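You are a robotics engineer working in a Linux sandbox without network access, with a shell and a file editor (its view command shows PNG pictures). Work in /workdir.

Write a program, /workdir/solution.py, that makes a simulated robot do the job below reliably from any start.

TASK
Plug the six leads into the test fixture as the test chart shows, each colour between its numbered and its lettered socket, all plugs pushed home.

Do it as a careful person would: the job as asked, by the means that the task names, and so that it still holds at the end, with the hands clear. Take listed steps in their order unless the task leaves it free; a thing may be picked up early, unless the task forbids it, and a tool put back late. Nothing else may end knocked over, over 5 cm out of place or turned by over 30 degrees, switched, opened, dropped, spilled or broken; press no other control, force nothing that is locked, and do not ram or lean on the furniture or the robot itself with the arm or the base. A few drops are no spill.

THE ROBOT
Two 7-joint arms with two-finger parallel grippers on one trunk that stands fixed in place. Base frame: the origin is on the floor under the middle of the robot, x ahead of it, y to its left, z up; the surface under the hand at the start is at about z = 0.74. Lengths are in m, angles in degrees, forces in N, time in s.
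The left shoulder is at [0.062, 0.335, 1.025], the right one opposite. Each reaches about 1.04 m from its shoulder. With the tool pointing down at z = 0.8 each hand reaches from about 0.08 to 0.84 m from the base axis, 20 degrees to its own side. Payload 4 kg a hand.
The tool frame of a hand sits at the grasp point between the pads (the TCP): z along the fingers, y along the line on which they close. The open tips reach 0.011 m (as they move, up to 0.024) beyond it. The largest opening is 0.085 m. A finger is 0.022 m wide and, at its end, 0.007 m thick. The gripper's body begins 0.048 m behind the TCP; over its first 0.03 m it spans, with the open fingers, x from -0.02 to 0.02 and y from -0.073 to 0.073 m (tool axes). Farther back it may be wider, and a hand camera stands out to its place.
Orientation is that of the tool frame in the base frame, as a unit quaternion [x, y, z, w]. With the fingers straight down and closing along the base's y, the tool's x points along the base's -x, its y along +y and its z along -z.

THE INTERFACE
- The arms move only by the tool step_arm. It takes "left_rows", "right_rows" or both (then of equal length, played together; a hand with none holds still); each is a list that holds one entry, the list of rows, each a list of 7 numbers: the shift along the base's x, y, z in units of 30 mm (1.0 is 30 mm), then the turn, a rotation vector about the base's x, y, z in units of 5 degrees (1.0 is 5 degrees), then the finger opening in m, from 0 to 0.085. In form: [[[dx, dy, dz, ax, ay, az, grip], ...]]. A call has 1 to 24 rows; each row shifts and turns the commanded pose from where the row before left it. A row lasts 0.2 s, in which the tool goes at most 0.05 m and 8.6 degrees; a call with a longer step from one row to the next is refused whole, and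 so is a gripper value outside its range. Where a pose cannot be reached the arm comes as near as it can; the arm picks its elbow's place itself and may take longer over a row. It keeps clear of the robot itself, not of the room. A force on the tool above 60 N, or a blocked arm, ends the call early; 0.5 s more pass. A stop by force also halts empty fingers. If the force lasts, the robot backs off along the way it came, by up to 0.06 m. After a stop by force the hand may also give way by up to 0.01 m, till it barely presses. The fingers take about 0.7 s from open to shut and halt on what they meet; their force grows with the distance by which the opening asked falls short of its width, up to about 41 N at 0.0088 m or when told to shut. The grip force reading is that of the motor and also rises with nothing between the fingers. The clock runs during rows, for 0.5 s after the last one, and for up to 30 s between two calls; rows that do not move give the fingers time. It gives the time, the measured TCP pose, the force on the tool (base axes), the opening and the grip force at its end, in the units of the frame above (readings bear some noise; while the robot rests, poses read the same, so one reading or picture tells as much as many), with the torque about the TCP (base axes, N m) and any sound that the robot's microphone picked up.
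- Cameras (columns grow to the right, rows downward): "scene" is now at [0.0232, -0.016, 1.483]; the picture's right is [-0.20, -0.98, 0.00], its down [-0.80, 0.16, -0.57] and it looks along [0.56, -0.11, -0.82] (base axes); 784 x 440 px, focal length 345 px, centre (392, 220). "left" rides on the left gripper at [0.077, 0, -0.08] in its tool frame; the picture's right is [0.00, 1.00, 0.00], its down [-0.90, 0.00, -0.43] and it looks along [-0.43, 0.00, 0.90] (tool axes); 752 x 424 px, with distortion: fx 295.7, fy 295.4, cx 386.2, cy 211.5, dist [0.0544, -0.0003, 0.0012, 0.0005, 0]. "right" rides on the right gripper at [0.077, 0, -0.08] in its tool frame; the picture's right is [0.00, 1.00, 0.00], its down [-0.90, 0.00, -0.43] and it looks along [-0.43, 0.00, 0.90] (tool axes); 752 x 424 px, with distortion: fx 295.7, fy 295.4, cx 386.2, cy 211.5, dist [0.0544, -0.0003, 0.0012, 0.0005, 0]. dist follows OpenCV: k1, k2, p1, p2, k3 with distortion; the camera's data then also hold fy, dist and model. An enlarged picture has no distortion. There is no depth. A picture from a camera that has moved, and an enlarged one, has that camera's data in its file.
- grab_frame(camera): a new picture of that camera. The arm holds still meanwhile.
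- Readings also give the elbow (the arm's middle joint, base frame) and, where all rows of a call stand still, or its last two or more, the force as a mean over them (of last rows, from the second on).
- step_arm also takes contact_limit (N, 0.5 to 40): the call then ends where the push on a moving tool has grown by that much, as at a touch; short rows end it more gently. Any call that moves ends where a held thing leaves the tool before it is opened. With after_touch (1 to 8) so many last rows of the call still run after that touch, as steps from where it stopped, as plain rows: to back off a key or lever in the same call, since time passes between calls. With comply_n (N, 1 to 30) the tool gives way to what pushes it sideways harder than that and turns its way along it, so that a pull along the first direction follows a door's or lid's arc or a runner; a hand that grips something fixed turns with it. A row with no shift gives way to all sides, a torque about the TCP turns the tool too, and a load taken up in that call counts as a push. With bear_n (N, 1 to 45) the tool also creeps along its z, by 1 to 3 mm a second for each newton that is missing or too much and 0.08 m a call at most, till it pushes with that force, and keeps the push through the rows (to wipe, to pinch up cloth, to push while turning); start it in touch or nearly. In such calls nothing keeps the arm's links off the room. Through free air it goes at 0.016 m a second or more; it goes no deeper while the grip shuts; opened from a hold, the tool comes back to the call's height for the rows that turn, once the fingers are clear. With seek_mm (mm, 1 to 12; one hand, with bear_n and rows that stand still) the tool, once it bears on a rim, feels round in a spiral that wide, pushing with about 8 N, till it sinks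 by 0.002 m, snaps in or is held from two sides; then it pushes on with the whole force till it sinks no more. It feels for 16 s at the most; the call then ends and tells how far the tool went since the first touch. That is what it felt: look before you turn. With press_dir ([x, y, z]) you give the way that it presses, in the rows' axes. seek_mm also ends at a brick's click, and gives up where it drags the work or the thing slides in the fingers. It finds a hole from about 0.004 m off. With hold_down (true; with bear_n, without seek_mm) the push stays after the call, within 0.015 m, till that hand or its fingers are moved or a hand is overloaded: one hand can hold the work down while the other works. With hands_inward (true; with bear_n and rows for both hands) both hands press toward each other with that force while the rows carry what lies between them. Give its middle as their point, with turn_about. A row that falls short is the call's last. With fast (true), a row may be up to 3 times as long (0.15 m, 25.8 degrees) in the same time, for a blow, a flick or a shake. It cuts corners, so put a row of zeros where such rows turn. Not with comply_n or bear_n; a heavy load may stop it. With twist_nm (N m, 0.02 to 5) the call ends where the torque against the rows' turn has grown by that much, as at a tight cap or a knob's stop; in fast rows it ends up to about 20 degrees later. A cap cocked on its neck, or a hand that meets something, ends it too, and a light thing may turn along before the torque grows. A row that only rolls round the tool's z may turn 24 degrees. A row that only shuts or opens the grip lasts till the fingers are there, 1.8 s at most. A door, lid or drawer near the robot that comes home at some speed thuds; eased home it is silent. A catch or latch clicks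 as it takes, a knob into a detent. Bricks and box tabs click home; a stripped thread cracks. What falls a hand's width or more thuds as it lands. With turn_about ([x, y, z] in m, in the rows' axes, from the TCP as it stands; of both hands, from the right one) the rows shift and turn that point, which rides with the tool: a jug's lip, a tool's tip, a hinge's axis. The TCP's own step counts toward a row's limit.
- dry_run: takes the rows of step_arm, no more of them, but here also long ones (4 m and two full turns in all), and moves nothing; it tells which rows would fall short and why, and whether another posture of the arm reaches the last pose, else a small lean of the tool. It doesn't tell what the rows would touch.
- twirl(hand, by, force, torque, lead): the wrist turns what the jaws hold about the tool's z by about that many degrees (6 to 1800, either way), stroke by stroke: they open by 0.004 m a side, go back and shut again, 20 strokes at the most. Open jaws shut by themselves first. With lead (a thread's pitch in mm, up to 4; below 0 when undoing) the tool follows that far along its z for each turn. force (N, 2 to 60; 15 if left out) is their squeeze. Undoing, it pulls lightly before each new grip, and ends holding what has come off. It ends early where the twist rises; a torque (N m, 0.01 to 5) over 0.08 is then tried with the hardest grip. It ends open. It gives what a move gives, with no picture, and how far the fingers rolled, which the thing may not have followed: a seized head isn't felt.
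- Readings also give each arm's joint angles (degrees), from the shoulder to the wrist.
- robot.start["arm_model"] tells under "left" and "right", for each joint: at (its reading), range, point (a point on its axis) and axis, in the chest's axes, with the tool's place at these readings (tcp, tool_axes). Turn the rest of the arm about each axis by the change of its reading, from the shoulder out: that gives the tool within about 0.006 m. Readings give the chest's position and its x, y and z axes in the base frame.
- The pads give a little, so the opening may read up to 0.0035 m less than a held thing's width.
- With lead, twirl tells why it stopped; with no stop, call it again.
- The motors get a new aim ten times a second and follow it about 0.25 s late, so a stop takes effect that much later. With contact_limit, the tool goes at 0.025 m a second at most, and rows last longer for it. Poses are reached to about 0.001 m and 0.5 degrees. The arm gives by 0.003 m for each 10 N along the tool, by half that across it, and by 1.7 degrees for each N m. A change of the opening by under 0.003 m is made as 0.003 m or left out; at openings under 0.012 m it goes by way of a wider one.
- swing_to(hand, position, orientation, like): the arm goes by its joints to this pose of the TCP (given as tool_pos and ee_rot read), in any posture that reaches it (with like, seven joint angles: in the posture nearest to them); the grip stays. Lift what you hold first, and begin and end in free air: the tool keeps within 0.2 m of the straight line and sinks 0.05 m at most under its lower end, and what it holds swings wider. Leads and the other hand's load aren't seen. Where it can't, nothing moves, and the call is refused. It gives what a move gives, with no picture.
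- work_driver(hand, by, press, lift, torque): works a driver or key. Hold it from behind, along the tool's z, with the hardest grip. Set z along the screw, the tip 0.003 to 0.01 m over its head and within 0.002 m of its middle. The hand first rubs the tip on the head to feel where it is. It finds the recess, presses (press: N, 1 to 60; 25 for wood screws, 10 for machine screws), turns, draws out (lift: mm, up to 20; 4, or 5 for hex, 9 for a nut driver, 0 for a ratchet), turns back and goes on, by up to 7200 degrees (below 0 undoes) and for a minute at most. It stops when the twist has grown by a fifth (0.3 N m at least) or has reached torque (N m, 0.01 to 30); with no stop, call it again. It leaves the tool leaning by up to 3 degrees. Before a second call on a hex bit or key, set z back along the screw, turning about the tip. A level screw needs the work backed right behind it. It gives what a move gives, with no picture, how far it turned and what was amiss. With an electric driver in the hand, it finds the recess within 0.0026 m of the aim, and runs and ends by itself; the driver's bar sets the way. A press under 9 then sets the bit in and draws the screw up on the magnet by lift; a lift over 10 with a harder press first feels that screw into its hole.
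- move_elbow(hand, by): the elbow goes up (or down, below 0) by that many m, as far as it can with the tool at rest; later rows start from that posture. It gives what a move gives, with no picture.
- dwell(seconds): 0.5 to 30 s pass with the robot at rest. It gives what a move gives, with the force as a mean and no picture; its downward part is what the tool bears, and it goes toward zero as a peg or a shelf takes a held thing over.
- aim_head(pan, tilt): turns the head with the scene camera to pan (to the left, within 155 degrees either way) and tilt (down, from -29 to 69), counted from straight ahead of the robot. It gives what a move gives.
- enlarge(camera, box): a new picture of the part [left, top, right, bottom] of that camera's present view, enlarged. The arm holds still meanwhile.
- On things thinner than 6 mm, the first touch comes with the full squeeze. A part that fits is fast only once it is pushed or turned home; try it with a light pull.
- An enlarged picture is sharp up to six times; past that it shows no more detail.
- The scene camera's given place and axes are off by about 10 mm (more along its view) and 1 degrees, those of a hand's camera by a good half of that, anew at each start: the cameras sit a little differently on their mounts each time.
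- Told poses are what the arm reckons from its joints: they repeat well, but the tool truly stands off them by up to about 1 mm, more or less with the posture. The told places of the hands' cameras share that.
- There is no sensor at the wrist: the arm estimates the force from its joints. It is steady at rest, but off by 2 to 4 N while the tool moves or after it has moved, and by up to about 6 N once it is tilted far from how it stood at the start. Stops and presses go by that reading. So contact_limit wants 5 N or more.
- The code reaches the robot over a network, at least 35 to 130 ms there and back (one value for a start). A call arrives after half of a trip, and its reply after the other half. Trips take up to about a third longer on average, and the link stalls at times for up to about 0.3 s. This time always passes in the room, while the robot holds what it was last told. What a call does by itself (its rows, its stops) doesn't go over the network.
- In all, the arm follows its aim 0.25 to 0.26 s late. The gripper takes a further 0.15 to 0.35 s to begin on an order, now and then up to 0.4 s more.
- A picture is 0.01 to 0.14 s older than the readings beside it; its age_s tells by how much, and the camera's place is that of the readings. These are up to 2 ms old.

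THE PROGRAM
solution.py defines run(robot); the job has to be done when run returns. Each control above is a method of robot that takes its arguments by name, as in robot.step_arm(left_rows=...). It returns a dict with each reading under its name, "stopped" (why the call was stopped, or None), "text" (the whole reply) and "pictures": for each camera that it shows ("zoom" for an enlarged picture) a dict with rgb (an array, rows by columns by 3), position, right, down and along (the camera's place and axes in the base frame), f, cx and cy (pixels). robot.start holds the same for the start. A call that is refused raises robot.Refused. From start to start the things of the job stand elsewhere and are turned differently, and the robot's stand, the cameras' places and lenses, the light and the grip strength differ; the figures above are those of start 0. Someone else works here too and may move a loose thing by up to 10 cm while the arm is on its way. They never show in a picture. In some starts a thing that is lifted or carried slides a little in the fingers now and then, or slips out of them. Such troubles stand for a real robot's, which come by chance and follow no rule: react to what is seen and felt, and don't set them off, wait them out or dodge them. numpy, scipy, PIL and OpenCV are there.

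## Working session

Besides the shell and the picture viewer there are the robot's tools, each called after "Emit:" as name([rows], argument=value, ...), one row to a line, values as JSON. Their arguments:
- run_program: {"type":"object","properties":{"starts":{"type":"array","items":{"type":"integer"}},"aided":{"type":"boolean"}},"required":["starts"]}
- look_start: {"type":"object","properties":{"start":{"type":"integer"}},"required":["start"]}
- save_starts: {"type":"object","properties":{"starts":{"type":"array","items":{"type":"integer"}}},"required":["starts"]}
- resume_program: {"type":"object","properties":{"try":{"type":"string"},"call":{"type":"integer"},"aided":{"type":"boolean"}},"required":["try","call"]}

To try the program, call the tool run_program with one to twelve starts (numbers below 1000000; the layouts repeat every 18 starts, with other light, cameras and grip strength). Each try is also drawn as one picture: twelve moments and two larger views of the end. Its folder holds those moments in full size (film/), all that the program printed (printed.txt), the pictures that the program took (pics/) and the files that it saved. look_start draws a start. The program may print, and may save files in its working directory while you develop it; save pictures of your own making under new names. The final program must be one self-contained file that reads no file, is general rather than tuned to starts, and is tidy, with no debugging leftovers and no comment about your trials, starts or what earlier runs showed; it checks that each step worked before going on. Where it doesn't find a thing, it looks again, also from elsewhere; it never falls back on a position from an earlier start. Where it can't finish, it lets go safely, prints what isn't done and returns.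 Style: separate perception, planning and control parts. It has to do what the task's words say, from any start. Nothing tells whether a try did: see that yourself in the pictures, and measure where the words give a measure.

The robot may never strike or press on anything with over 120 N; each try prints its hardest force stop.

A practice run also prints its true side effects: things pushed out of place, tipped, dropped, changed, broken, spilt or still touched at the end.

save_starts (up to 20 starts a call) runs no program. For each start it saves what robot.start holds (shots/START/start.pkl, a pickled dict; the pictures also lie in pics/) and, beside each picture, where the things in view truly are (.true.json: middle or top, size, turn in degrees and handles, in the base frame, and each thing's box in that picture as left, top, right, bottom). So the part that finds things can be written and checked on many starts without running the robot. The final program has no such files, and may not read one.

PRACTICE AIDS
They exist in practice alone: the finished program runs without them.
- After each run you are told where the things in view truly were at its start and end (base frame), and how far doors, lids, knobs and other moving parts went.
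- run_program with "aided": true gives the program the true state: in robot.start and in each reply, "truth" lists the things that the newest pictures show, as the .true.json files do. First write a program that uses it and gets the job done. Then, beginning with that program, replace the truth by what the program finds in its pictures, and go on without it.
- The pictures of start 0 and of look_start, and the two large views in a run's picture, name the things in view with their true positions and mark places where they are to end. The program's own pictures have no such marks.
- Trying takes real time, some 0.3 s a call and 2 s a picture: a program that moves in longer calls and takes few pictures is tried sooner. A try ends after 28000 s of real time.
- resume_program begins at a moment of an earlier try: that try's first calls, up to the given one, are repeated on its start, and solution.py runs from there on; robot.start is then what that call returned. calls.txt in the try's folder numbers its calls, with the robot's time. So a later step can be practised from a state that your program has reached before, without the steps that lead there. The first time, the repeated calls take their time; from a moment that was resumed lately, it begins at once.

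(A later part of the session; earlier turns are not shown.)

```bash
cd /workdir && cat src/40_leads.py src/45_bench.py
```

```text
# ======================================================================================
# Perception: the leads
# ======================================================================================

MAT = len(COLOURS)  # the share of the bench's green mat follows those of the colours
LYING_DOUBT = np.array([0.003, 0.003, 0.003, 5.0, 4.0, 3.0])
HELD_DOUBT = np.array([0.002, 0.001, 0.002, 0.5, 4.0, 0.01])


def colour_shares(rgb):
    """How surely each pixel has each lead's colour, and how surely it is the mat."""
    vivid = vivid_shares(rgb)
    plain = 1 - vivid.sum(-1).clip(0, 1)
    red, green, blue = np.moveaxis(cv2.GaussianBlur(rgb, (0, 0), 0.7), -1, 0)
    excess, light = green - 0.6 * red - 0.4 * blue, rgb.mean(-1)
    greenness = excess / (green + 5)
    surely_mat = (plain > 0.9) & (greenness > 0.06) & (light > 20)
    light = light / local_level(light, surely_mat, 75)
    mat = (ramp(greenness / local_level(greenness, surely_mat, 50), 0.38, 0.62) * ramp(blue / (green + 5), 1.05, 1.0)
           * ramp((excess + 2) / (ndimage.maximum_filter(excess * surely_mat, 5) + 2), 0.35, 0.6)
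           * ramp(excess / local_level(excess, surely_mat, 30), 0.24, 0.36))  # black sides mirror the mat, but dimly
    bright = ramp(light, 0.95, 1.25)
    return np.float32(np.dstack([vivid, plain[..., None] * np.dstack([(1 - mat) * bright, (1 - mat) * (1 - bright), mat])]))


def local_level(value, mask, percentile):
    """A percentile of the masked values round each pixel."""
    size = tuple(np.array(value.shape[::-1]) // 16 + 1)
    weight, total = (cv2.resize(np.float32(a), size, interpolation=cv2.INTER_AREA) for a in (mask, value * mask))
    if weight.max() <= 0.5:
        return np.full_like(value, max(value.mean(), 0.25))
    nearest = ndimage.distance_transform_edt(weight <= 0.5, return_distances=False, return_indices=True)
    level = ndimage.percentile_filter((total / np.maximum(weight, 0.5))[tuple(nearest)], percentile, 11)
    return cv2.resize(level, value.shape[::-1])


class Sight:
    """An enlarged view sorted into colours; the fixture and what lies off the mat are left blank."""

    def __init__(self, view, fixture, mat_edge=-np.inf):
        self.view = view
        self.shares = colour_shares(view.rgb)
        bench = bench_frame(fixture)
        x, y, _ = np.moveaxis(bench.inner(view.ground(bench.origin[2])), -1, 0)
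        beyond = np.maximum(x - np.where(np.abs(y) < FIXTURE_HALF_WIDTH + 0.02, -0.003, 0.03), mat_edge - x)
        self.blank = beyond > 0
        self.shares[beyond > 0.01] = 0
        self.shares[self.blank, COLOURS.index("white"):] = 0

    def share(self, colour):
        """How well each pixel suits a plug of this colour; glare turns black to white."""
        return self.shares[..., COLOURS.index(colour)] + 0.6 * (colour == "black") * self.shares[..., COLOURS.index("white")]

    def at(self, points):
        pixels = self.view.project(points)
        return look_up(self.shares, pixels) * self.view.shows(pixels)[..., None]


def plug_parts(kind):
    return [BODY[kind], SLEEVE, CORD_STUB]


def silhouette(plug, shape, to_cells, slack):
    """Weights for the inside of a plug's coloured parts and for a band round them; `slack` is 1 mm in cells."""
    def draw(parts):
        return fill_hulls(shape, [to_cells(plug.frame.outer(part)) for part in parts])

    whole = draw(plug_parts(plug.kind))
    band = grow(whole, 4 * slack) > grow(whole | draw(PINS[plug.kind]), slack)
    return np.float32(1 - grow(1 - whole, slack)), 1.5 * np.float32(band)


def spot_plugs(sight, sheet, colour):
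    """The plugs of one colour that may lie on a sheet, each with how well its shape matches."""
    def evidence(grid):
        shares = sight.at(grid.points())
        own = shares[..., COLOURS.index(colour)]
        return own, own - 1.5 * shares[..., MAT]

    bulk = cv2.GaussianBlur(evidence(sheet)[1], (0, 0), 0.003 / sheet.step)
    plugs = []
    for _ in range(6):
        _, peak, _, cell = cv2.minMaxLoc(bulk)
        if peak < 0.2:
            break
        cv2.circle(bulk, cell, int(0.014 / sheet.step), -1, cv2.FILLED)
        spot = Frame(sheet.point(cell))
        stencil, window, shifts = (Sheet.square(spot, half, 0.001) for half in (0.044, 0.058, 0.014))
        own, gain = evidence(window)

        def match(kind, yaw, roll):
            inside, band = silhouette(Plug(colour, kind, Frame(spot.origin, yaw, 0.0, roll)), stencil.shape,
                                      lambda points: stencil.cell(sight.view.cast(points, spot.origin[2])), 1)
            score = cv2.matchTemplate(gain, inside, cv2.TM_CCORR) - cv2.matchTemplate(own, band, cv2.TM_CCORR)
            _, best, _, shift = cv2.minMaxLoc(score / inside.sum())
            return Plug(colour, kind, Frame(shifts.point(shift), yaw), best - 0.1 * bool(roll))

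        plugs += [max((match(kind, yaw, roll) for yaw in np.arange(-180.0, 180.0, 7.5)), key=lambda plug: plug.quality)
                  for kind, roll in ((BARREL, 0.0), (TWO_PIN, 0.0), (TWO_PIN, 90.0))]
    return plugs


def surface_patches(kind, count=160):
    """Points spread over a plug's coloured parts, and for each its outward normal times the area that it stands for."""
    hulls = [ConvexHull(part) for part in plug_parts(kind)]
    corners = np.vstack([hull.points[hull.simplices] for hull in hulls])
    normals = np.vstack([hull.equations[:, :3] for hull in hulls])
    areas = np.linalg.norm(np.cross(*np.moveaxis(corners[:, 1:] - corners[:, :1], 1, 0)), axis=1) / 2
    random = np.random.default_rng(0)
    faces = random.choice(len(areas), 60 * count, p=areas / areas.sum())
    dots = np.c_[np.einsum("nc,nck->nk", random.dirichlet(np.ones(3), len(faces)), corners[faces]), 0.004 * normals[faces]]
    patches, members = kmeans2(dots, dots[:count], minit="matrix")
    return patches[:, :3], patches[:, 3:] / 0.004 * np.bincount(members)[:, None] * areas.sum() / len(dots)


SURFACE = {kind: surface_patches(kind) for kind in KINDS}


def search_plug(sights, plug, bench_z):
    """The plug turned any way up, and moved a little, so that it covers the most of its colour in all sights."""
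    points, areas = SURFACE[plug.kind]
    corners = np.vstack([BODY[plug.kind], SLEEVE, *PINS[plug.kind]])
    pins = np.vstack([pin.mean(0) + box_part((0.0, 0.0015, 0.003), (0,), (0,)) for pin in PINS[plug.kind]])

    def placed(states):
        turns = Rotation.from_euler("ZYX", states[:, 3:] * (1, -1, 1), degrees=True).as_matrix()
        return np.c_[states[:, :2], bench_z - (turns[:, 2] @ corners.T).min(1) + states[:, 2].clip(0)], turns

    def worth(states, blur):
        origins, turns = placed(states)
        total = -1000 * states[:, 2].clip(0) - 0.1 * np.abs(states[:, 4:]).sum(1)
        for sight in sights:
            def shown(image, dots):
                image = cv2.GaussianBlur(image, (0, 0), blur * sight.view.scale_at(plug.frame.origin))
                return look_up(image, sight.view.project(origins[:, None] + dots @ turns.transpose(0, 2, 1)))

            toward = sight.view.centre - plug.frame.origin
            facing = 1e6 * (toward / np.linalg.norm(toward) @ turns @ areas.T).clip(0)
            total += (facing * shown(sight.share(plug.colour) - 1.5 * sight.shares[..., MAT], points)).sum(1) / len(sights)
            total -= 40 * shown(sight.shares[..., MAT], pins).mean(1) / len(sights)
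        return total

    random = np.random.default_rng(0)
    spread = np.array([0.006, 0.006, 0.006, 40.0, 25.0, 45.0 * (plug.kind == TWO_PIN)])
    states = np.r_[plug.frame.origin[:2], np.zeros(4)] + spread * random.normal(size=(4000, 6)) * (1, 1, 1, 9, 1, 1)
    scores = worth(states, 0.0015)
    for kept, step in zip((400, 300, 200, 140, 100, 70, 50, 30, 20, 10, 5, 2, 1), 0.4 * 0.84 ** np.arange(13)):
        changes = step * spread * random.normal(size=(kept, 600 // kept + 5, 6))
        changes[:, 0] = 0
        tries = states[np.argsort(-scores)[:kept], None] + changes
        scores = worth(tries.reshape(-1, 6), 0.003 * step).reshape(kept, -1)
        states, scores = tries[np.arange(kept), scores.argmax(1)], scores.max(1)
    return replace(plug, frame=Frame.of(*(part[0] for part in placed(states))))


def best_ends(plugs, kinds):
    """The most convincing choice of at most one plug of each kind, no two in the same place."""
    def worth(choice):
        if len(choice) == 2 and np.linalg.norm(choice[0].frame.origin - choice[1].frame.origin) < 0.014:
            return -1.0
        return sum((plug.quality - 0.15) * BODY_WIDTH[plug.kind] for plug in choice)

    options = [[None] + [plug for plug in plugs if plug.kind == kind] for kind in kinds]
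    return max(([plug for plug in choice if plug] for choice in product(*options)), key=worth)


def outline(view, plug):
    """Points of a plug that lie on its outline in a view, and the outline's outward normals there."""
    parts = plug_parts(plug.kind) + PINS[plug.kind]
    pixels = [view.project(plug.frame.outer(part)) for part in parts]
    points, normals = [], []
    for index in (0, 1):
        order = cv2.convexHull(np.float32(pixels[index]), returnPoints=False).ravel()
        order = np.r_[order, order[0]]
        sides = np.diff(pixels[index][order], axis=0)
        lengths = np.linalg.norm(sides, axis=1)
        place = np.interp(np.arange(0, lengths.sum() - 1, 3.0), np.r_[0, lengths.cumsum()], np.arange(len(order)))
        side, share = place.astype(int), place[:, None] % 1
        on_rim = parts[index][order[side]] * (1 - share) + parts[index][order[side + 1]] * share
        others = grow(fill_hulls(view.size[::-1], pixels[:index] + pixels[index + 1:]), 2)
        free = look_up(others, view.project(plug.frame.outer(on_rim))[None])[0] == 0
        points.append(on_rim[free])
        normals.append((sides[:, ::-1] * (1, -1) / lengths[:, None])[side][free])
    return np.vstack(points), np.vstack(normals)


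def find_edges(sight, plug, search):
    """Where, near a plug's outline, its colour gives way to the mat: (plug points, normals, pixels)."""
    points, normals = outline(sight.view, plug)
    pixels = sight.view.project(plug.frame.outer(points))
    span = search * sight.view.scale_at(plug.frame.origin)
    offsets = np.arange(-span - 6, span + 3, 0.5)
    probes = pixels[:, None] + offsets[:, None] * normals[:, None]
    shares = look_up(sight.shares, probes)
    rise = ndimage.correlate1d(shares[..., MAT], np.r_[-np.arange(1, 5), 0, np.arange(4, 0, -1)] / 10, mode="nearest")
    behind = ndimage.correlate1d(look_up(sight.share(plug.colour), probes), np.r_[np.ones(12), np.zeros(13)] / 12)
    strength = rise * ramp(behind, 0.1, 0.3) * sight.view.shows(probes) * (np.abs(offsets) <= span)
    best = (strength - 0.2 * np.abs(offsets) / span).argmax(-1)
    found = strength[np.arange(len(best)), best] > 0.45
    return points[found], normals[found], (pixels + offsets[best, None] * normals)[found]


def fit_plug(sights, plug, doubt):
    """The plug moved so that its outline fits all sights; `doubt` is how far off its place and angles may be."""
    def moved(state):
        change = state[:6] * doubt
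        return replace(plug, frame=Frame(plug.frame.outer(change[:3]), *(plug.frame.angles + change[3:])))

    def errors(state):
        frame = moved(state).frame
        gaps = [((pixels - sight.view.project(frame.outer(points))) * normals).sum(-1) - state[6]
                for sight, (points, normals, pixels) in zip(sights, edges)]
        gaps = np.concatenate(gaps)
        return np.r_[0.3 * np.sign(gaps) * np.sqrt(4 * np.log1p(gaps ** 2 / 4)), state]

    state = np.zeros(7)  # the last is how many pixels the colour bleeds past the outline
    for search in (0.006, 0.004, 0.0025, 0.0015, 0.001):
        edges = [find_edges(sight, moved(state), search) for sight in sights]
        state = least_squares(errors, state, max_nfev=15).x
    plug = moved(state)
    return replace(plug, quality=np.mean([max(shape_match(sight, plug), -0.2) for sight in sights]))


def shape_match(sight, plug):
    """Near 1 where a plug's colour fills its silhouette and no more."""
    slack = round(0.001 * sight.view.scale_at(plug.frame.origin))
    inside, band = silhouette(plug, sight.blank.shape, sight.view.project, slack)
    filled = (inside * (sight.share(plug.colour) - 1.5 * sight.shares[..., MAT])).sum()
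    return (filled - (band * sight.shares[..., COLOURS.index(plug.colour)]).sum()) / max(inside.sum(), 1)


def measure_plug(sights, plug, kinds, bench_z):
    """The plug of one of these kinds that close sights show about where `plug` is expected, or None."""
    def worth(found):
        return (found.quality - 8 * np.hypot(*(found.frame.origin - plug.frame.origin)[:2]) + 0.05 * (found.kind == plug.kind)
                - 0.04 * (np.abs(wrap(2 * found.frame.angles[1:])).max() > 10))

    sheet = Sheet.square(Frame(np.r_[plug.frame.origin[:2], bench_z + BODY_HALF_HEIGHT]), 0.03, 0.001)
    spots = [spot for sight in sights[:2] for spot in spot_plugs(sight, sheet, plug.colour) if spot.kind in kinds]
    if not spots:
        return None
    spot = max(spots, key=worth)
    found = fit_plug(sights, spot, LYING_DOUBT)
    if found.quality < 0.88 or found.kind != plug.kind:
        turned = [fit_plug(sights, search_plug(sights, replace(spot, kind=kind), bench_z), LYING_DOUBT) for kind in kinds]
        found = max(found, *turned, key=worth)
    return settled(found, bench_z) if found.quality > 0.3 else None


def cord_on(sight, plug):
    """Whether another lead's cord lies on the body of a held plug. The fingers' shadow turns white to black."""
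    body = 1 - grow(1 - fill_hulls(sight.blank.shape, [sight.view.project(plug.frame.outer(BODY[plug.kind]))]), 6)
    own = (plug.colour, "black") if plug.colour == "white" else (plug.colour,)
    return any((sight.shares[..., index] * body).sum() > 0.17 * body.sum()
               for index, colour in enumerate(COLOURS) if colour not in own)


def settled(plug, bench_z):
    """A measured plug, taken to lie flat on the bench as far as it does not clearly lie otherwise."""
    frame = plug.frame
    pitch = frame.pitch * ramp(abs(frame.pitch), 2, 4)
    roll = wrap(2 * frame.roll) / 2
    roll *= ramp(abs(roll), 5, 9) * (plug.kind == TWO_PIN)
    lowest = (np.vstack([BODY[plug.kind], *PINS[plug.kind]]) @ axes(0, pitch, roll)[2]).min()
    gap = frame.origin[2] + lowest - bench_z
    z = bench_z - lowest + gap * ramp(gap, 0.0015, 0.003)
    return replace(plug, frame=Frame(np.r_[frame.origin[:2], z], frame.yaw, pitch, roll))


# ======================================================================================
# Perception: what lies round the plugs
# ======================================================================================

CORD_CONE = round_part((SLEEVE_END, 0.004), (-0.065, 0.014))  # where a plug's own cord runs at first


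def thick_part(mask, cells):
    return cv2.morphologyEx(np.uint8(mask), cv2.MORPH_OPEN, cv2.getStructuringElement(cv2.MORPH_ELLIPSE, (cells, cells)))


def find_clutter(sights, plug, bench_z):
    """The top of whatever lies near a plug, a point for each square mm, as far as the sights agree on it."""
    sheet = Sheet.square(Frame(np.r_[plug.frame.origin[:2], bench_z]), 0.09, 0.001)
    points = sheet.points()
    beliefs = []  # of each pixel: 0 for the mat, 1 for a thing, between them where it can't be told
    for sight in sights:
        def draw(*parts):
            return fill_hulls(sight.blank.shape, [sight.view.project(plug.frame.outer(part)) for part in parts])

        own = draw(BODY[plug.kind], SLEEVE, *PINS[plug.kind])
        own |= draw(CORD_CONE) & grow(sight.shares[..., COLOURS.index(plug.colour)] > 0.5, 2)
        beliefs.append(np.float32(np.where(sight.blank | grow(own, 3), 0.5, sight.shares[..., MAT] < 0.5)))

    def filled(height):
        pixels = [sight.view.project(points + height * UP) for sight in sights]
        votes = np.array([np.where(sight.view.shows(at), look_up(belief, at), 0.5)
                          for sight, belief, at in zip(sights, beliefs, pixels)])
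        return thick_part((votes.min(0) > 0.25) & (votes.mean(0) > 0.74), 3)

    low = filled(CORD_RADIUS)
    flat_cords = grow(low > grow(thick_part(low, 11), 2), 1)
    for sight, belief in zip(sights, beliefs):
        belief[look_up(flat_cords, sheet.cell(sight.view.ground(bench_z + CORD_RADIUS))) > 0] *= 0.5
    top = 2 * CORD_RADIUS * low
    for height in np.arange(0.006, 0.062, 0.003):
        top[filled(height) > 0] = height + CORD_RADIUS
    return (points + top[..., None] * UP)[top > 0]


def find_mat_edge(sight, fixture):
    """How far toward the robot the mat reaches, as an x of the fixture's frame."""
    sheet = Sheet(bench_frame(fixture), (-0.6, -0.15), (-0.4, 0.4), 0.002)
    seen = sight.view.shows(sight.view.project(sheet.points()))
    bare = sight.at(sheet.points())[..., MAT].sum(1) <= 0.4 * seen.sum(1)
    return -0.146 - sheet.step * np.r_[bare, True].argmax()


class Layout:
    """Where the wanted plugs lie on the bench, and where there is room."""

    def __init__(self, sights, fixture, mat_edge, wanted):
        self.sheet = Sheet(bench_frame(fixture, BODY_HALF_HEIGHT), (mat_edge - 0.03, 0.03), (-0.56, 0.56), 0.001)
        shares = np.max([sight.at(self.sheet.points()) for sight in sights], axis=0)
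        self.taken, self.blank = shares[..., MAT] < 0.6, shares.sum(-1) < 0.3
        self.colours = cv2.GaussianBlur(shares, (0, 0), 1.6)[..., :MAT].argmax(-1)
        self.plugs = {}
        for colour in {colour for colour, _ in wanted}:
            spotted = [plug for sight in sights for plug in spot_plugs(sight, self.sheet, colour)]
            for plug in best_ends(spotted, [kind for kind in KINDS if (colour, kind) in wanted]):
                self.plugs[plug.name] = plug

    def room_at(self, colour, places):
        """How far each place is from everything but the lead of this colour."""
        lead = self.taken & ~self.blank & (self.colours == COLOURS.index(colour))
        room = np.float32(ndimage.distance_transform_edt(1 - thick_part(self.taken > grow(lead, 2), 2)) * self.sheet.step)
        return look_up(room, self.sheet.cell(places)[None])[0]


EMPTY, PROUD, HOME = "empty", "proud", "home"


def socket_state(view, unused, fixture, socket):
    """Whether a socket holds a plug and how deep, by how it differs from a view of it `unused`."""
    y, half = SOCKET_Y[socket], 0.007 if socket in NUMBERS else 0.004
    back = Sheet(fixture.shifted(BODY_HALF_HEIGHT * UP), (-0.028, -0.02), (y - 0.005, y + 0.005), 0.001)
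    now, before = (back.paint(v)[0] for v in (view, unused))
    if (np.abs(now - before).max(-1) > 0.25 * before.max()).mean() < 0.55:
        return EMPTY
    rims = Sheet(replace(fixture, pitch=90.0), (-0.001, 0.003), (y - half, y + half), 0.0005)
    now, before = (rims.paint(v)[0].mean(-1).ravel() for v in (view, unused))
    return PROUD if np.corrcoef(now, before)[0, 1] > 0.5 and now.mean() < 1.8 * before.mean() else HOME
```

```bash
cd /workdir && cat src/50_plan.py src/55_grasp.py src/57_order.py
```

```text
# ======================================================================================
# Planning: where the arms can go
# ======================================================================================

CAMERA_PLACE = np.array([-0.078, 0.0, 0.103])  # a hand's camera, in the hand's Frame
CAMERA_SIGHT = np.array([0.43, 0.0, -0.903])
PARK_POSTURE = (-32, 15, 0, 100, 0, 65, 140)


def park_pose(hand):
    return Frame(np.array([0.4, 0.55 * SIDE[hand], 0.98]), 70.0 * SIDE[hand])


class Reach:
    """Which poses one arm can take with its elbow up.

    The last joint's stops lie about where the hand heads straight away from the shoulder, so from
    there a hand can turn nearly all the way round to its own side, but only a little to the other.
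    """

    def __init__(self, start, hand):
        model = start["arm_model"][hand]
        shoulder, elbow, wrist = np.array(model["point"])[[1, 3, 5]]
        self.hand, self.side = hand, SIDE[hand]
        self.shoulder = start["chest position"] + shoulder
        self.upper, self.lower = np.linalg.norm(elbow - shoulder), np.linalg.norm(wrist - elbow)
        self.hand_length = np.linalg.norm(model["tcp"] - wrist) + FINGER_TIP

    def span(self, pose):
        return pose.outer(self.hand_length * UP) - self.shoulder

    def wound(self, pose):
        """The same pose, with its yaw counted as this arm would come to it."""
        middle = bearing(self.span(pose)) + 150.0 * self.side
        return replace(pose, yaw=middle + wrap(pose.yaw - middle))

    def allows(self, *poses, spare=0.008):
        return all(self.allows_one(pose, spare) for pose in poses)

    def allows_one(self, pose, spare):
        span = self.span(pose)
        length = np.linalg.norm(span)
        if not 0.3 < length < self.upper + self.lower - spare or span[0] < 0.14:
            return False
        bend = np.degrees(np.arccos((length ** 2 + self.lower ** 2 - self.upper ** 2) / (2 * length * self.lower)))
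        turn = pose.yaw - bearing(span)
        turn += wrap(-bearing(span @ pose.axes) - turn)
        return 8.0 - 0.6 * min(bend, 60.0) <= self.side * turn <= 335.0


def looking_pose(target, distance, yaw, pitch, roll=0.0):
    """The hand pose whose camera looks straight at a target."""
    return Frame(target - axes(yaw, pitch, roll) @ (CAMERA_PLACE + distance * CAMERA_SIGHT), yaw, pitch, roll)


def calibration_poses(reach, fixture):
    """Poses that show the sockets with the hand turned in many ways."""
    poses = []
    for distance, yaw, pitch, roll in [(0.27, 0, 45, 0), (0.22, 35, 35, 0), (0.21, 15, 25, 20), (0.23, 5, 12, 0),
                                       (0.21, 0, 25, -20), (0.22, -25, 35, 0), (0.19, 0, 42, 0)]:
        choices = (looking_pose(fixture.outer([0, reach.side * y, 0]), distance,
                                fixture.yaw + reach.side * yaw, pitch, reach.side * roll)
                   for y in np.arange(0.04, 0.25, 0.02))
        poses += [pose for pose in choices if reach.allows(pose)][:1]
    return poses


def close_look_poses(reach, fixture, target):
    """Poses that show a place on the bench from steeply above and from behind it on both sides."""
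    poses = []
    for offset, pitch in [((-0.05, 0.0, 0.24), 3.0), ((-0.11, 0.06, 0.19), 10.0), ((-0.11, -0.06, 0.19), 10.0)]:
        for back, yaw in product(sorted(np.arange(-0.12, 0.13, 0.02), key=abs), (10.0, 30.0)):
            yaw = fixture.yaw + reach.side * yaw
            camera = target + fixture.axes @ (np.array(offset) + back * np.array([-0.7, 0.7 * reach.side, 0.0]))
            pose = Frame(camera - axes(yaw, pitch + 100 * back) @ CAMERA_PLACE, yaw, pitch + 100 * back)
            if reach.allows(pose):
                poses.append(pose)
                break
    return poses



# ======================================================================================
# Planning: grasps and places
# ======================================================================================

TRAVEL_HEIGHT = 0.085  # of the finger tips over the bench: above the cords of seated plugs
SKIM_HEIGHT = 0.005  # lifted so far, a plug passes over cords that lie flat and under those that do not
HAND_TIERS = np.array([  # height over the tips, extent ahead, behind, and to each side of the opening
    [0.000, 0.011, 0.011, 0.007], [0.012, 0.011, 0.011, 0.014], [0.036, 0.011, 0.011, 0.020],
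    [0.037, 0.0195, 0.0195, 0.022], [0.070, 0.020, 0.020, 0.058], [0.085, 0.022, 0.100, 0.060],
    [0.110, 0.040, 0.105, 0.060]])


@dataclass(frozen=True, eq=False)
class Grasp:
    pose: Frame
    opening: float  # on the way down
    widths: tuple  # between which the fingers should come to rest
    cost: float
    entry: tuple = (0.0, 0.0, 0.0)  # from where the fingers come in, brushing hanging cords aside

    @property
    def landing(self):
        return self.pose.shifted(self.entry)


def off_the_bench(pose, opening, bench_z):
    """The pose drawn back along its fingers as far as it takes to keep their tips above the bench."""
    half = opening / 2 + FINGER_THICKNESS
    lowest = pose.outer(box_part((-FINGER_HALF_WIDTH, FINGER_HALF_WIDTH), (-half, half), (0,)))[:, 2].min()
    return pose.shifted(max(bench_z + 0.0005 - lowest, 0) / pose.axes[2, 2] * pose.axes[:, 2])


def grasp_at(plug, along, pitch, lift, gap, cost, turn=0.0):
    """A grasp `along` a plug's axis from the middle of its body, the tips `lift` over its underside."""
    on_body = along + FINGER_HALF_WIDTH > -BODY_HALF_LENGTH
    width, height = (BODY_WIDTH[plug.kind], 2 * BODY_HALF_HEIGHT)[::-1 if plug.on_edge else 1]
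    lean = (plug.frame.roll + 45) % 90 - 45
    frame = replace(plug.frame, roll=np.clip(lean, -25, 25) * on_body)
    askew = np.radians(abs(lean - frame.roll))
    across = width * np.cos(askew) + height * np.sin(askew) if on_body else 0.009
    tips = np.array([along, 0.0, lift + FINGER_HALF_WIDTH * np.sin(np.radians(abs(pitch))) - height / 2])
    widths = (width - 0.002, width + 0.0015) if on_body else (0.001, 0.0105)
    return Grasp(frame.carry(Frame(tips, turn, pitch)), across + 2 * gap, widths, cost)


def plugging_grasps(plug):
    """Grasps that leave the fingers clear of the fixture when the plug is home."""
    return [grasp_at(plug, along - back, pitch, lift, gap, cost + 1200 * back + 1500 * lift - 1200 * gap)
            for (pitch, along, cost), back, lift, gap
            in product([(12, -0.005, 0), (19, -0.004, 2), (26, -0.003, 8), (3, -0.0095, 6)],
                       (0.0, 0.004), (0.001, 0.0045), (0.005, 0.0025))
            if pitch < 15 or back + lift < 0.002 or (plug.kind == TWO_PIN and pitch < 20)
            if pitch < 5 or lift < 0.002 or plug.kind == TWO_PIN
            if not plug.on_edge]


def pressing_grasps(plug):
    """Grasps for a plug that is already set into its socket, where the fingers can reach right past it."""
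    return [grasp_at(plug, -0.006, pitch, -0.004, 0.005, 0.0) for pitch in (12, 19, 26, 33)]


def shoulder_grasps(plug):
    """Grasps on the sleeve of a plug that is set into its socket; they push on the back of its body."""
    return [grasp_at(plug, -0.0275, pitch, 0.0015 - 0.00038 * pitch, 0.007, 0.0) for pitch in (5, 12, 19, 26)]


def shifting_grasps(plug):
    """Grasps that are good enough to move a plug about, by its body, its sleeve or its cord."""
    return [grasp_at(plug, along, pitch, lift, gap,
                     100 * abs(along + 0.003) + 0.1 * abs(pitch) + 1000 * (lift - gap) + turn / 30, turn)
            for along, pitch, lift, gap, turn in product((0.014, 0.006, -0.003, -0.016, -0.028, -0.038, -0.048),
                                                         (0, 15, 30, -15), (0.0006, 0.0045), (0.005, 0.0025), (0, 180))
            if along > -0.03 or abs(pitch + plug.frame.pitch) < 20
            if lift < 0.002 or (pitch == 0 and along > -0.03)]


def snag_area(pose, opening, clutter):
    """How many square mm of other things the fingers would pinch or, counted for less, come down on."""
    x, y, z = Frame(pose.origin, pose.yaw).inner(clutter).T
    slope = np.tan(np.radians(pose.pitch))
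    lean = np.minimum(z, 0.035) * slope
    met = ((np.abs(x + lean / 2) < FINGER_HALF_WIDTH + 0.001 + np.abs(lean) / 2) & (z > x * slope)
           & (np.abs(y) < opening / 2 + FINGER_THICKNESS + 0.001))
    trodden = (np.abs(y) > opening / 2 + 0.001) & (z < 0.004)
    return (met * np.where(trodden, 0.25, 1.0)).sum()


def hindrance(grasp, clutter):
    """The snag area of a grasp, with the way in that it takes."""
    if not any(grasp.entry):
        return snag_area(grasp.pose, grasp.opening, clutter)
    left = clutter[clutter[:, 2] < grasp.landing.origin[2] + 0.011]
    return snag_area(grasp.landing, grasp.opening, clutter) + snag_area(grasp.pose, grasp.opening, left)


def hand_meets(pose, opening, points, margin=0.003):
    x, y, z = pose.inner(points).T
    ahead, behind, aside = (np.interp(z + margin, HAND_TIERS[:, 0], extent) + margin for extent in HAND_TIERS.T[1:])
    return bool(((z > -margin) & (x < ahead) & (x > -behind) & (np.abs(y) < opening / 2 + aside)).any())


def level_shifts(lengths, count):
    return [length * axes(yaw)[:, 0] for length in lengths for yaw in np.arange(count) * 360 / count]


class Planner:
    """Decides which hand takes a plug, how, and where to."""

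    def __init__(self, reach, fixture, chart, seated):
        self.reach, self.fixture, self.chart, self.seated = reach, fixture, chart, seated
        self.bench = bench_frame(fixture)

    def raised(self, pose, height=TRAVEL_HEIGHT):
        return replace(pose, origin=np.r_[pose.origin[:2], self.bench.origin[2] + height])

    def seat(self, name, x=HOME_X):
        """A plug's frame in line with its socket, within the fixture's frame."""
        return Frame(np.array([x, SOCKET_Y[self.chart[name]], 0.0]))

    def set_in(self, name, fixture):
        """A plug as it stands in its socket before it is pushed home."""
        return Plug(*name, fixture.carry(self.seat(name, PROUD_X)))

    def showing_pose(self, hand, name):
        """A pose before a plug's socket in which the hand's camera has the mat behind the plug."""
        poses = [self.raised(self.fixture.carry(replace(self.seat(name, x), pitch=pitch)))
                 for x, pitch in ((-0.145, 0.0), (-0.18, 4.0), (-0.22, 9.0))]
        return next((pose for pose in poses if self.reach[hand].allows(pose)), poses[-1])

    def obstacles(self):
        """Points of the fixture and of the seated plugs, with the space under them."""
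        ys = np.arange(-FIXTURE_HALF_WIDTH - 0.02, FIXTURE_HALF_WIDTH + 0.021, 0.006)
        parts = [box_part((0.0,), ys, np.arange(0.0, FIXTURE_HEIGHT + 0.005, 0.008)),
                 box_part(np.arange(0.0, FIXTURE_DEPTH, 0.015), ys[::3], (0.06, FIXTURE_HEIGHT + 0.005))]
        parts += [box_part(np.arange(-0.032, 0, 0.008), self.seat(name).origin[1] + np.array([-0.009, 0.0, 0.009]),
                           np.arange(0.002, 0.06, 0.008)) for name in self.seated]
        return self.bench.outer(np.vstack(parts))

    def workable(self, hand, grasps):
        """Those of the grasps that a hand can come down to, with the wrist wound as it has to be."""
        reach, obstacles = self.reach[hand], self.obstacles()
        for grasp in grasps:
            grasp = replace(grasp, pose=reach.wound(off_the_bench(grasp.pose, grasp.opening, self.bench.origin[2])))
            if (reach.allows(grasp.pose, self.raised(grasp.pose), self.raised(grasp.landing))
                    and not any(hand_meets(pose, grasp.opening, obstacles) for pose in (grasp.pose, grasp.landing))):
                yield grasp

    def ways_in(self, hand, plug, grasps=None):
        """The grasps with which a hand can take a plug all the way into its socket."""
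        for grasp in self.workable(hand, grasps or plugging_grasps(plug)):
            home = self.fixture.carry(self.seat(plug.name)).carry(as_held(plug, grasp.pose).frame.inverse)
            pushed = home.shifted(0.02 * self.fixture.axes[:, 0])
            if abs(grasp.pose.yaw - home.yaw) < 185 and self.reach[hand].allows(pushed, self.raised(home)):
                yield grasp

    def hands_for(self, plug):
        """The hands that can do something with a plug: those that can plug it in, else those that can shift it."""
        def strain(hand):
            return sum(np.linalg.norm(self.reach[hand].span(frame))
                       for frame in (plug.frame, self.fixture.carry(self.seat(plug.name))))

        able = ([hand for hand in HANDS if any(self.ways_in(hand, plug))]
                or [hand for hand in HANDS if any(self.workable(hand, shifting_grasps(plug)))])
        return sorted(able, key=strain)

    def freest(self, hand, grasps, clutter):
        """The grasp that other things hinder least, coming in from a side if that helps; None if there is none."""
        def trouble(grasp):
            return grasp.cost + hindrance(grasp, clutter)

        grasps = list(grasps)
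        if all(hindrance(grasp, clutter) > 5 for grasp in grasps):
            grasps += [replace(grasp, entry=tuple(shift + 0.0135 * UP), cost=grasp.cost + 8 + 200 * np.linalg.norm(shift))
                       for grasp, shift in product(grasps, level_shifts((0.012, 0.024, 0.036), 8))]
        return next(self.workable(hand, sorted(grasps, key=trouble)), None)

    def way_out(self, hand, plug, grasp, clutter, to_stay):
        """Where the hand skims with a gripped plug: from under other cords and, if it is to stay there, well clear of all."""
        skimming = replace(grasp, pose=grasp.pose.shifted(SKIM_HEIGHT * UP), entry=(0.0, 0.0, 0.0))
        over = clutter[clutter[:, 2] > plug.frame.origin[2] + 0.004]
        ahead = axes(plug.frame.yaw)[:, 0]
        by_cord = (grasp.pose.origin - plug.frame.origin) @ ahead < SLEEVE_END - FINGER_HALF_WIDTH

        def possible(shift):
            back_the_way_in = shift @ grasp.entry >= 0.7 * np.linalg.norm(shift) * np.hypot(*grasp.entry[:2])
            before, after = self.fixture.inner([plug.frame.origin, plug.frame.origin + shift])[:, 0]
            return back_the_way_in and after <= max(before, -0.05) and not (by_cord and shift @ ahead > 0)

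        def trouble(shift):
            x, y, _ = Frame(plug.frame.origin + shift, plug.frame.yaw).inner(clutter if to_stay else over).T
            near = ramp(np.abs(x + 0.003), 0.036, 0.016) * ramp(np.abs(y), 0.036 if to_stay else 0.016, 0.008)
            brushed = np.mean([snag_area(skimming.pose.shifted(t * shift), grasp.widths[1], over) for t in (0.3, 0.65, 1.0)])
            return near.sum() + brushed + 600 * np.linalg.norm(shift + 0.015 * ahead)

        shifts = filter(possible, level_shifts(np.arange(0.025 if to_stay else 0.005, 0.07, 0.01), 16))
        ends = (replace(skimming, pose=skimming.pose.shifted(shift)) for shift in sorted(shifts, key=trouble))
        return next(self.workable(hand, ends), skimming).pose

    def other_end(self, plug, layout):
        """Where the other plug of a lead is, if that is known."""
        name = plug.colour, KINDS[plug.kind == TWO_PIN]
        if name in self.seated:
            return self.fixture.outer(self.seat(name).origin)
        return layout.plugs[name].frame.origin if name in layout.plugs else None

    def resting_pose(self, hand, plug, grasp, layout, tip_over=0.0):
        """The hand pose that lays a held plug on a free place from which it can be plugged in.

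        The plug is turned as its cord will trail, and rolled by `tip_over` so that it falls off its edge.
        """
        bend = plug.frame.outer([-CORD_LENGTH / 2, 0, 0])
        places = self.bench.outer(box_part(np.arange(-0.30, -0.085, 0.01), np.arange(-0.42, 0.42, 0.01), (BODY_HALF_HEIGHT,)))
        goal = self.fixture.outer(self.seat(plug.name, -0.11).origin)
        cost = (np.linalg.norm(places - plug.frame.origin, axis=1) + 0.3 * np.linalg.norm(places - goal, axis=1)
                - 15 * np.minimum(layout.room_at(plug.colour, places), 0.04))
        other = self.other_end(plug, layout)
        if other is not None:
            apart = np.linalg.norm(places - other, axis=1)
            cost += 3 * np.maximum(apart - 0.75 * CORD_LENGTH, 0) + 10 * np.maximum(0.06 - apart, 0)
        hold = plug.frame.relate(grasp.pose)
        fallback = None
        for place, most in product(places[np.argsort(cost)], (60, 0)):
            heading = self.fixture.yaw + np.clip(wrap(bearing(place - bend) - self.fixture.yaw), -most, most)
            tipped = Frame(place, heading, 0.0, (90 + tip_over) * plug.on_edge)
            for laying in self.workable(hand, [replace(grasp, pose=tipped.carry(hold), entry=(0.0, 0.0, 0.0))]):
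                if abs(laying.pose.yaw - grasp.pose.yaw) < 200:
                    fallback = fallback or laying.pose
                    if self.surely_pluggable(replace(plug, frame=Frame(place, heading))):
                        return laying.pose
        return fallback

    def surely_pluggable(self, plug):
        """Whether a plug could be plugged in from here even if its cord pulled it aside a little."""
        strays = [replace(plug, frame=plug.frame.carry(Frame(np.array([0.0, y, 0.0]), 500 * y))) for y in (-0.025, 0.025)]
        return any(all(any(self.ways_in(hand, stray, [grasp_at(stray, -0.005, 19, 0.001, 0.005, 0)])) for stray in strays)
                   for hand in HANDS)


# ======================================================================================
# Planning: the order of the plugs
# ======================================================================================

STRAIGHT_OUT = 0.05  # how far a seated plug's cord runs straight from the face


def cord_course(ends, seated, bend):
    """How a cord will run, seen from above: as a V with its tip near `bend`. Gives points along each half."""
    roots = ends - np.outer(seated, (STRAIGHT_OUT, 0))
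    half = (roots[0] - roots[1]) / 2 + 1e-6
    focus = np.linalg.norm(half)
    arm = max((CORD_LENGTH - STRAIGHT_OUT * sum(seated)) / 2 + BODY_HALF_LENGTH, focus)
    turn = np.linspace(0, 2 * np.pi, 72, endpoint=False)[:, None]
    tips = roots.mean(0) + (arm * np.cos(turn) * half + np.sqrt(arm ** 2 - focus ** 2) * np.sin(turn) * half[::-1] * (-1, 1)) / focus
    tip = tips[np.argmin(tips[:, 0] if all(seated) else np.linalg.norm(tips - bend, axis=1))]
    return np.array([np.vstack([np.linspace(end, root, 5), np.linspace(root, tip, 30)]) for end, root in zip(ends, roots)])


def least_gap(these, those):
    return np.linalg.norm(these.reshape(-1, 1, 2) - those.reshape(-1, 2), axis=-1).min()


class Order:
    """Weighs all orders of the loose plugs by how much the cords would cover and drag one another."""

    def __init__(self, planner, plugs):
        self.loose = frozenset(plugs)
        self.sockets = {name: planner.seat(name, 0.0).origin[:2] for name in planner.chart}
        self.places = {name: planner.bench.inner(plug.frame.origin)[:2] for name, plug in plugs.items()}
        self.bends = {name: planner.bench.inner(plug.frame.outer([-CORD_LENGTH / 2, 0, 0]))[:2] for name, plug in plugs.items()}
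        self.course, self.clash, self.remainder = (cache(part) for part in (self.course, self.clash, self.remainder))

    def course(self, colour, loose):
        """The course of a lead of which the plugs `loose` are still to do."""
        ends = [(colour, kind) for kind in KINDS]
        bend = np.mean([self.bends[name] for name in ends if name in self.bends] or [(0, 0)], axis=0)
        return cord_course(np.array([(self.places if name in loose else self.sockets)[name] for name in ends]),
                           [name not in loose for name in ends], bend)

    def clash(self, name, own_loose, colour, loose):
        """The trouble that plugging in `name` has with the lead of one colour."""
        place, socket, end = self.places[name], self.sockets[name], KINDS.index(name[1])
        cord, course = self.course(name[0], own_loose)[end], self.course(colour, loose)
        others = [self.places[other] for other in loose if other != name]
        travel, anchored = abs(socket[1] - place[1]), len(own_loose) == 1
        if colour == name[0] and anchored:
            return 3.0 * ramp(least_gap(place, course[1 - end]), 0.035, 0.012)
        if colour == name[0]:
            twisted = ramp((others[0][1] - socket[1]) * np.sign(place[1] - others[0][1]), 0.0, 0.08)
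            return 2.0 * twisted + 4.0 * ramp(np.linalg.norm(socket - others[0]), 0.65 * CORD_LENGTH, 0.85 * CORD_LENGTH)
        crossing = least_gap(cord, course) < 0.008
        trouble = 0.3 * sum((other[1] - place[1]) * (other[1] - socket[1]) < 0 for other in others)
        trouble += 2.5 * crossing * len(others) * travel
        if len(loose) < 2:
            trouble += 3.0 * ramp(least_gap(place, course), 0.04, 0.012) + crossing * (0.06 + travel) * (2 if anchored else 6)
        if not anchored:
            trouble += 2.0 * sum(least_gap(other, cord) < 0.02 for other in others)
        return trouble

    def trouble(self, name, loose=None):
        """The least trouble with which the loose plugs can be plugged in, beginning with this one."""
        loose = loose or self.loose
        leads = {colour: tuple((colour, kind) for kind in KINDS if (colour, kind) in loose) for colour in COLOURS}
        return sum(self.clash(name, leads[name[0]], *lead) for lead in leads.items()) + self.remainder(loose - {name})

    def remainder(self, loose):
        return min((self.trouble(name, loose) for name in loose), default=0.0)
```

```bash
cd /workdir && cat src/60_control.py
```

```text
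# ======================================================================================
# Control
# ======================================================================================

TOOL_AXES = np.diag([-1.0, 1.0, -1.0])  # the robot's tool frame within a hand's Frame
ROW_SHIFT, ROW_TURN, MOST_ROWS = 0.03, 5.0, 24
TOUCH = 10.0  # N; clearly more than the force reading wanders
STIFFNESS, MOST_STRAIN = 2000.0, 0.024  # N/m with which an arm gives under its own push, and how far it may give


def tool_pose(pose):
    """The TCP's place and rotation for a pose of the finger tips."""
    return pose.outer(FINGER_TIP * UP), Rotation.from_matrix(pose.axes @ TOOL_AXES)


def path_rows(start, poses, opening, step, turn):
    """Rows for step_arm that lead through these poses, at most `step` m and `turn` degrees each."""
    path = [start]
    for pose in poses:
        last = path[-1]
        shift, swing = pose.origin - last.origin, pose.angles - last.angles
        count = max(1, int(np.ceil(max(np.linalg.norm(shift) / step, np.linalg.norm(swing) / turn))))
        path += [Frame(last.origin + shift * t, *(last.angles + swing * t)) for t in np.arange(1, count + 1) / count]
    tools = [tool_pose(pose) for pose in path]
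    return [np.r_[(p1 - p0) / ROW_SHIFT, (r1 * r0.inv()).as_rotvec(degrees=True) / ROW_TURN, opening].tolist()
            for (p0, r0), (p1, r1) in zip(tools, tools[1:])]


class Arm:
    """One arm. `aim` is the pose that it was told to take, `pose` the one that it reads."""

    def __init__(self, robot, hand):
        self.robot, self.hand = robot, hand
        self.aim, self.snapped = Frame(np.zeros(3)), False
        self.read(robot.start)
        self.aim, self.idle_force = self.pose, self.force
        self.grip = min(self.opening, WIDE_OPEN)

    def read(self, reply):
        matrix = Rotation.from_quat(reply[f"{self.hand}_ee_rot"]).as_matrix() @ TOOL_AXES
        self.pose = Frame.of(reply[f"{self.hand}_tool_pos"] - FINGER_TIP * matrix[:, 2], matrix, self.aim.yaw)
        self.force = np.array(reply.get(f"{self.hand}_mean force", reply[f"{self.hand}_ft_force"]))
        self.opening = reply[f"{self.hand}_opening"]
        self.joints = np.array(reply[f"{self.hand}_joint angles"])
        self.snapped |= "snap" in str(reply.get("heard"))

    def play(self, rows, **options):
        """Runs rows; False if they were cut short, which leaves the aim where the arm stands."""
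        for first in range(0, len(rows), MOST_ROWS):
            reply = self.robot.step_arm(**{f"{self.hand}_rows": [rows[first:first + MOST_ROWS]]}, **options)
            self.read(reply)
            if reply["stopped"] or "out of reach" in reply["text"]:
                self.aim = self.pose
                return False
        return True

    def try_move(self, *poses, step=0.04, turn=8.0, **options):
        rows = path_rows(self.aim, poses, self.grip, step, turn)
        self.aim = poses[-1]
        return self.play(rows, **options)

    def move(self, *poses, within=0.003, **pace):
        """Moves through free air, and makes sure of arriving."""
        arrived = self.try_move(*poses, **pace)
        if arrived and self.distance_to(poses[-1]) > within:
            self.aim = self.pose
            arrived = self.try_move(poses[-1], step=0.01)
        if self.distance_to(poses[-1]) > max(2 * within, 0.004):
            raise Setback(f"the {self.hand} hand did not get where it was sent")

    def lower_to(self, pose):
        """Comes down to a pose, the last stretch slowly and no further than to a touch."""
        if self.aim.origin[2] > pose.origin[2] + 0.03:
            self.try_move(pose, step=0.012)
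        else:
            self.aim = self.pose
            self.try_move(pose.shifted(0.015 * UP), pose, step=0.005, contact_limit=TOUCH)
        if self.distance_to(pose) > 0.0045:
            raise Setback("the fingers came down on something")

    def push(self, ahead, furthest, force):
        """Pushes step by step until a snap is heard, the force is reached, or the hand is at `furthest`."""
        step = 0.007
        while (self.try_move(self.aim.shifted(step * ahead), step=0.003) and not self.snapped
               and (furthest.origin - self.pose.origin) @ ahead > 0
               and (self.aim.origin - self.pose.origin) @ ahead < MOST_STRAIN):
            missing = force - (self.idle_force - self.force) @ ahead
            if missing < 1.0:
                break
            step = np.clip(missing / STIFFNESS, 0.0015, 0.004)

    def ease_off(self, ahead):
        for _ in range(2):
            self.try_move(self.aim.shifted((self.pose.origin - self.aim.origin) @ ahead * ahead), step=0.008)

    def distance_to(self, pose):
        """How far off a pose the hand is, counting a degree as 1 mm."""
        return max(np.linalg.norm(self.pose.origin - pose.origin), np.abs(self.pose.angles - pose.angles).max() / 1000)

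    def can_follow(self, *poses):
        rows = path_rows(self.aim, poses, self.grip, 0.25, 45.0)
        if len(rows) > MOST_ROWS:
            return False
        return "fall short" not in self.robot.dry_run(**{f"{self.hand}_rows": [rows]})["text"]

    def hold_still(self, rows=2, **options):
        return self.play([[0.0] * 6 + [self.grip]] * rows, **options)

        self.grip = float(opening)
        self.hold_still()

    def swing(self, pose, posture):
        """Goes to a pose by the joints, ending in the posture nearest to the one given."""
        place, rotation = tool_pose(pose)
        reply = self.robot.swing_to(hand=self.hand, position=place.tolist(),
                                    orientation=rotation.as_quat().tolist(), like=list(posture))
        self.aim = pose
        self.read(reply)
        self.aim = self.pose


class Camera:
    """Takes pictures with one camera and applies what is known about its mount and colour cast."""

    def __init__(self, robot, name, arm=None):
        self.robot, self.name, self.arm = robot, name, arm
        self.mount, self.balance = np.zeros(6), np.ones(3)
        self.whole = robot.start["pictures"][name]
        self.pose_at_whole = arm and arm.pose

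    def look(self):
        self.whole = self.robot.grab_frame(camera=self.name)["pictures"][self.name]
        self.pose_at_whole = self.arm and self.arm.pose
        return View(self.whole, self.mount, self.balance)

    def look_at(self, points):
        """An enlarged view that holds these points."""
        if self.arm:
            points = self.pose_at_whole.outer(self.arm.pose.inner(points))
        whole = View(self.whole, self.mount)
        pixels = whole.project(points)
        low = np.clip(pixels.min(0), 0, whole.size - 40)
        high = np.clip(pixels.max(0), low + 40, whole.size)
        reply = self.robot.enlarge(camera=self.name, box=[int(v) for v in (*low, *high)])
        return View(reply["pictures"]["zoom"], self.mount, self.balance)

    def turn_to(self, point):
        """Turns the head toward a point and looks."""
        sight = point - self.whole["position"]
        tilt = np.degrees(np.arctan2(-sight[2], np.hypot(*sight[:2])))
        self.robot.aim_head(pan=float(bearing(sight)), tilt=float(np.clip(tilt, 0, 68)))
        return self.look()
```

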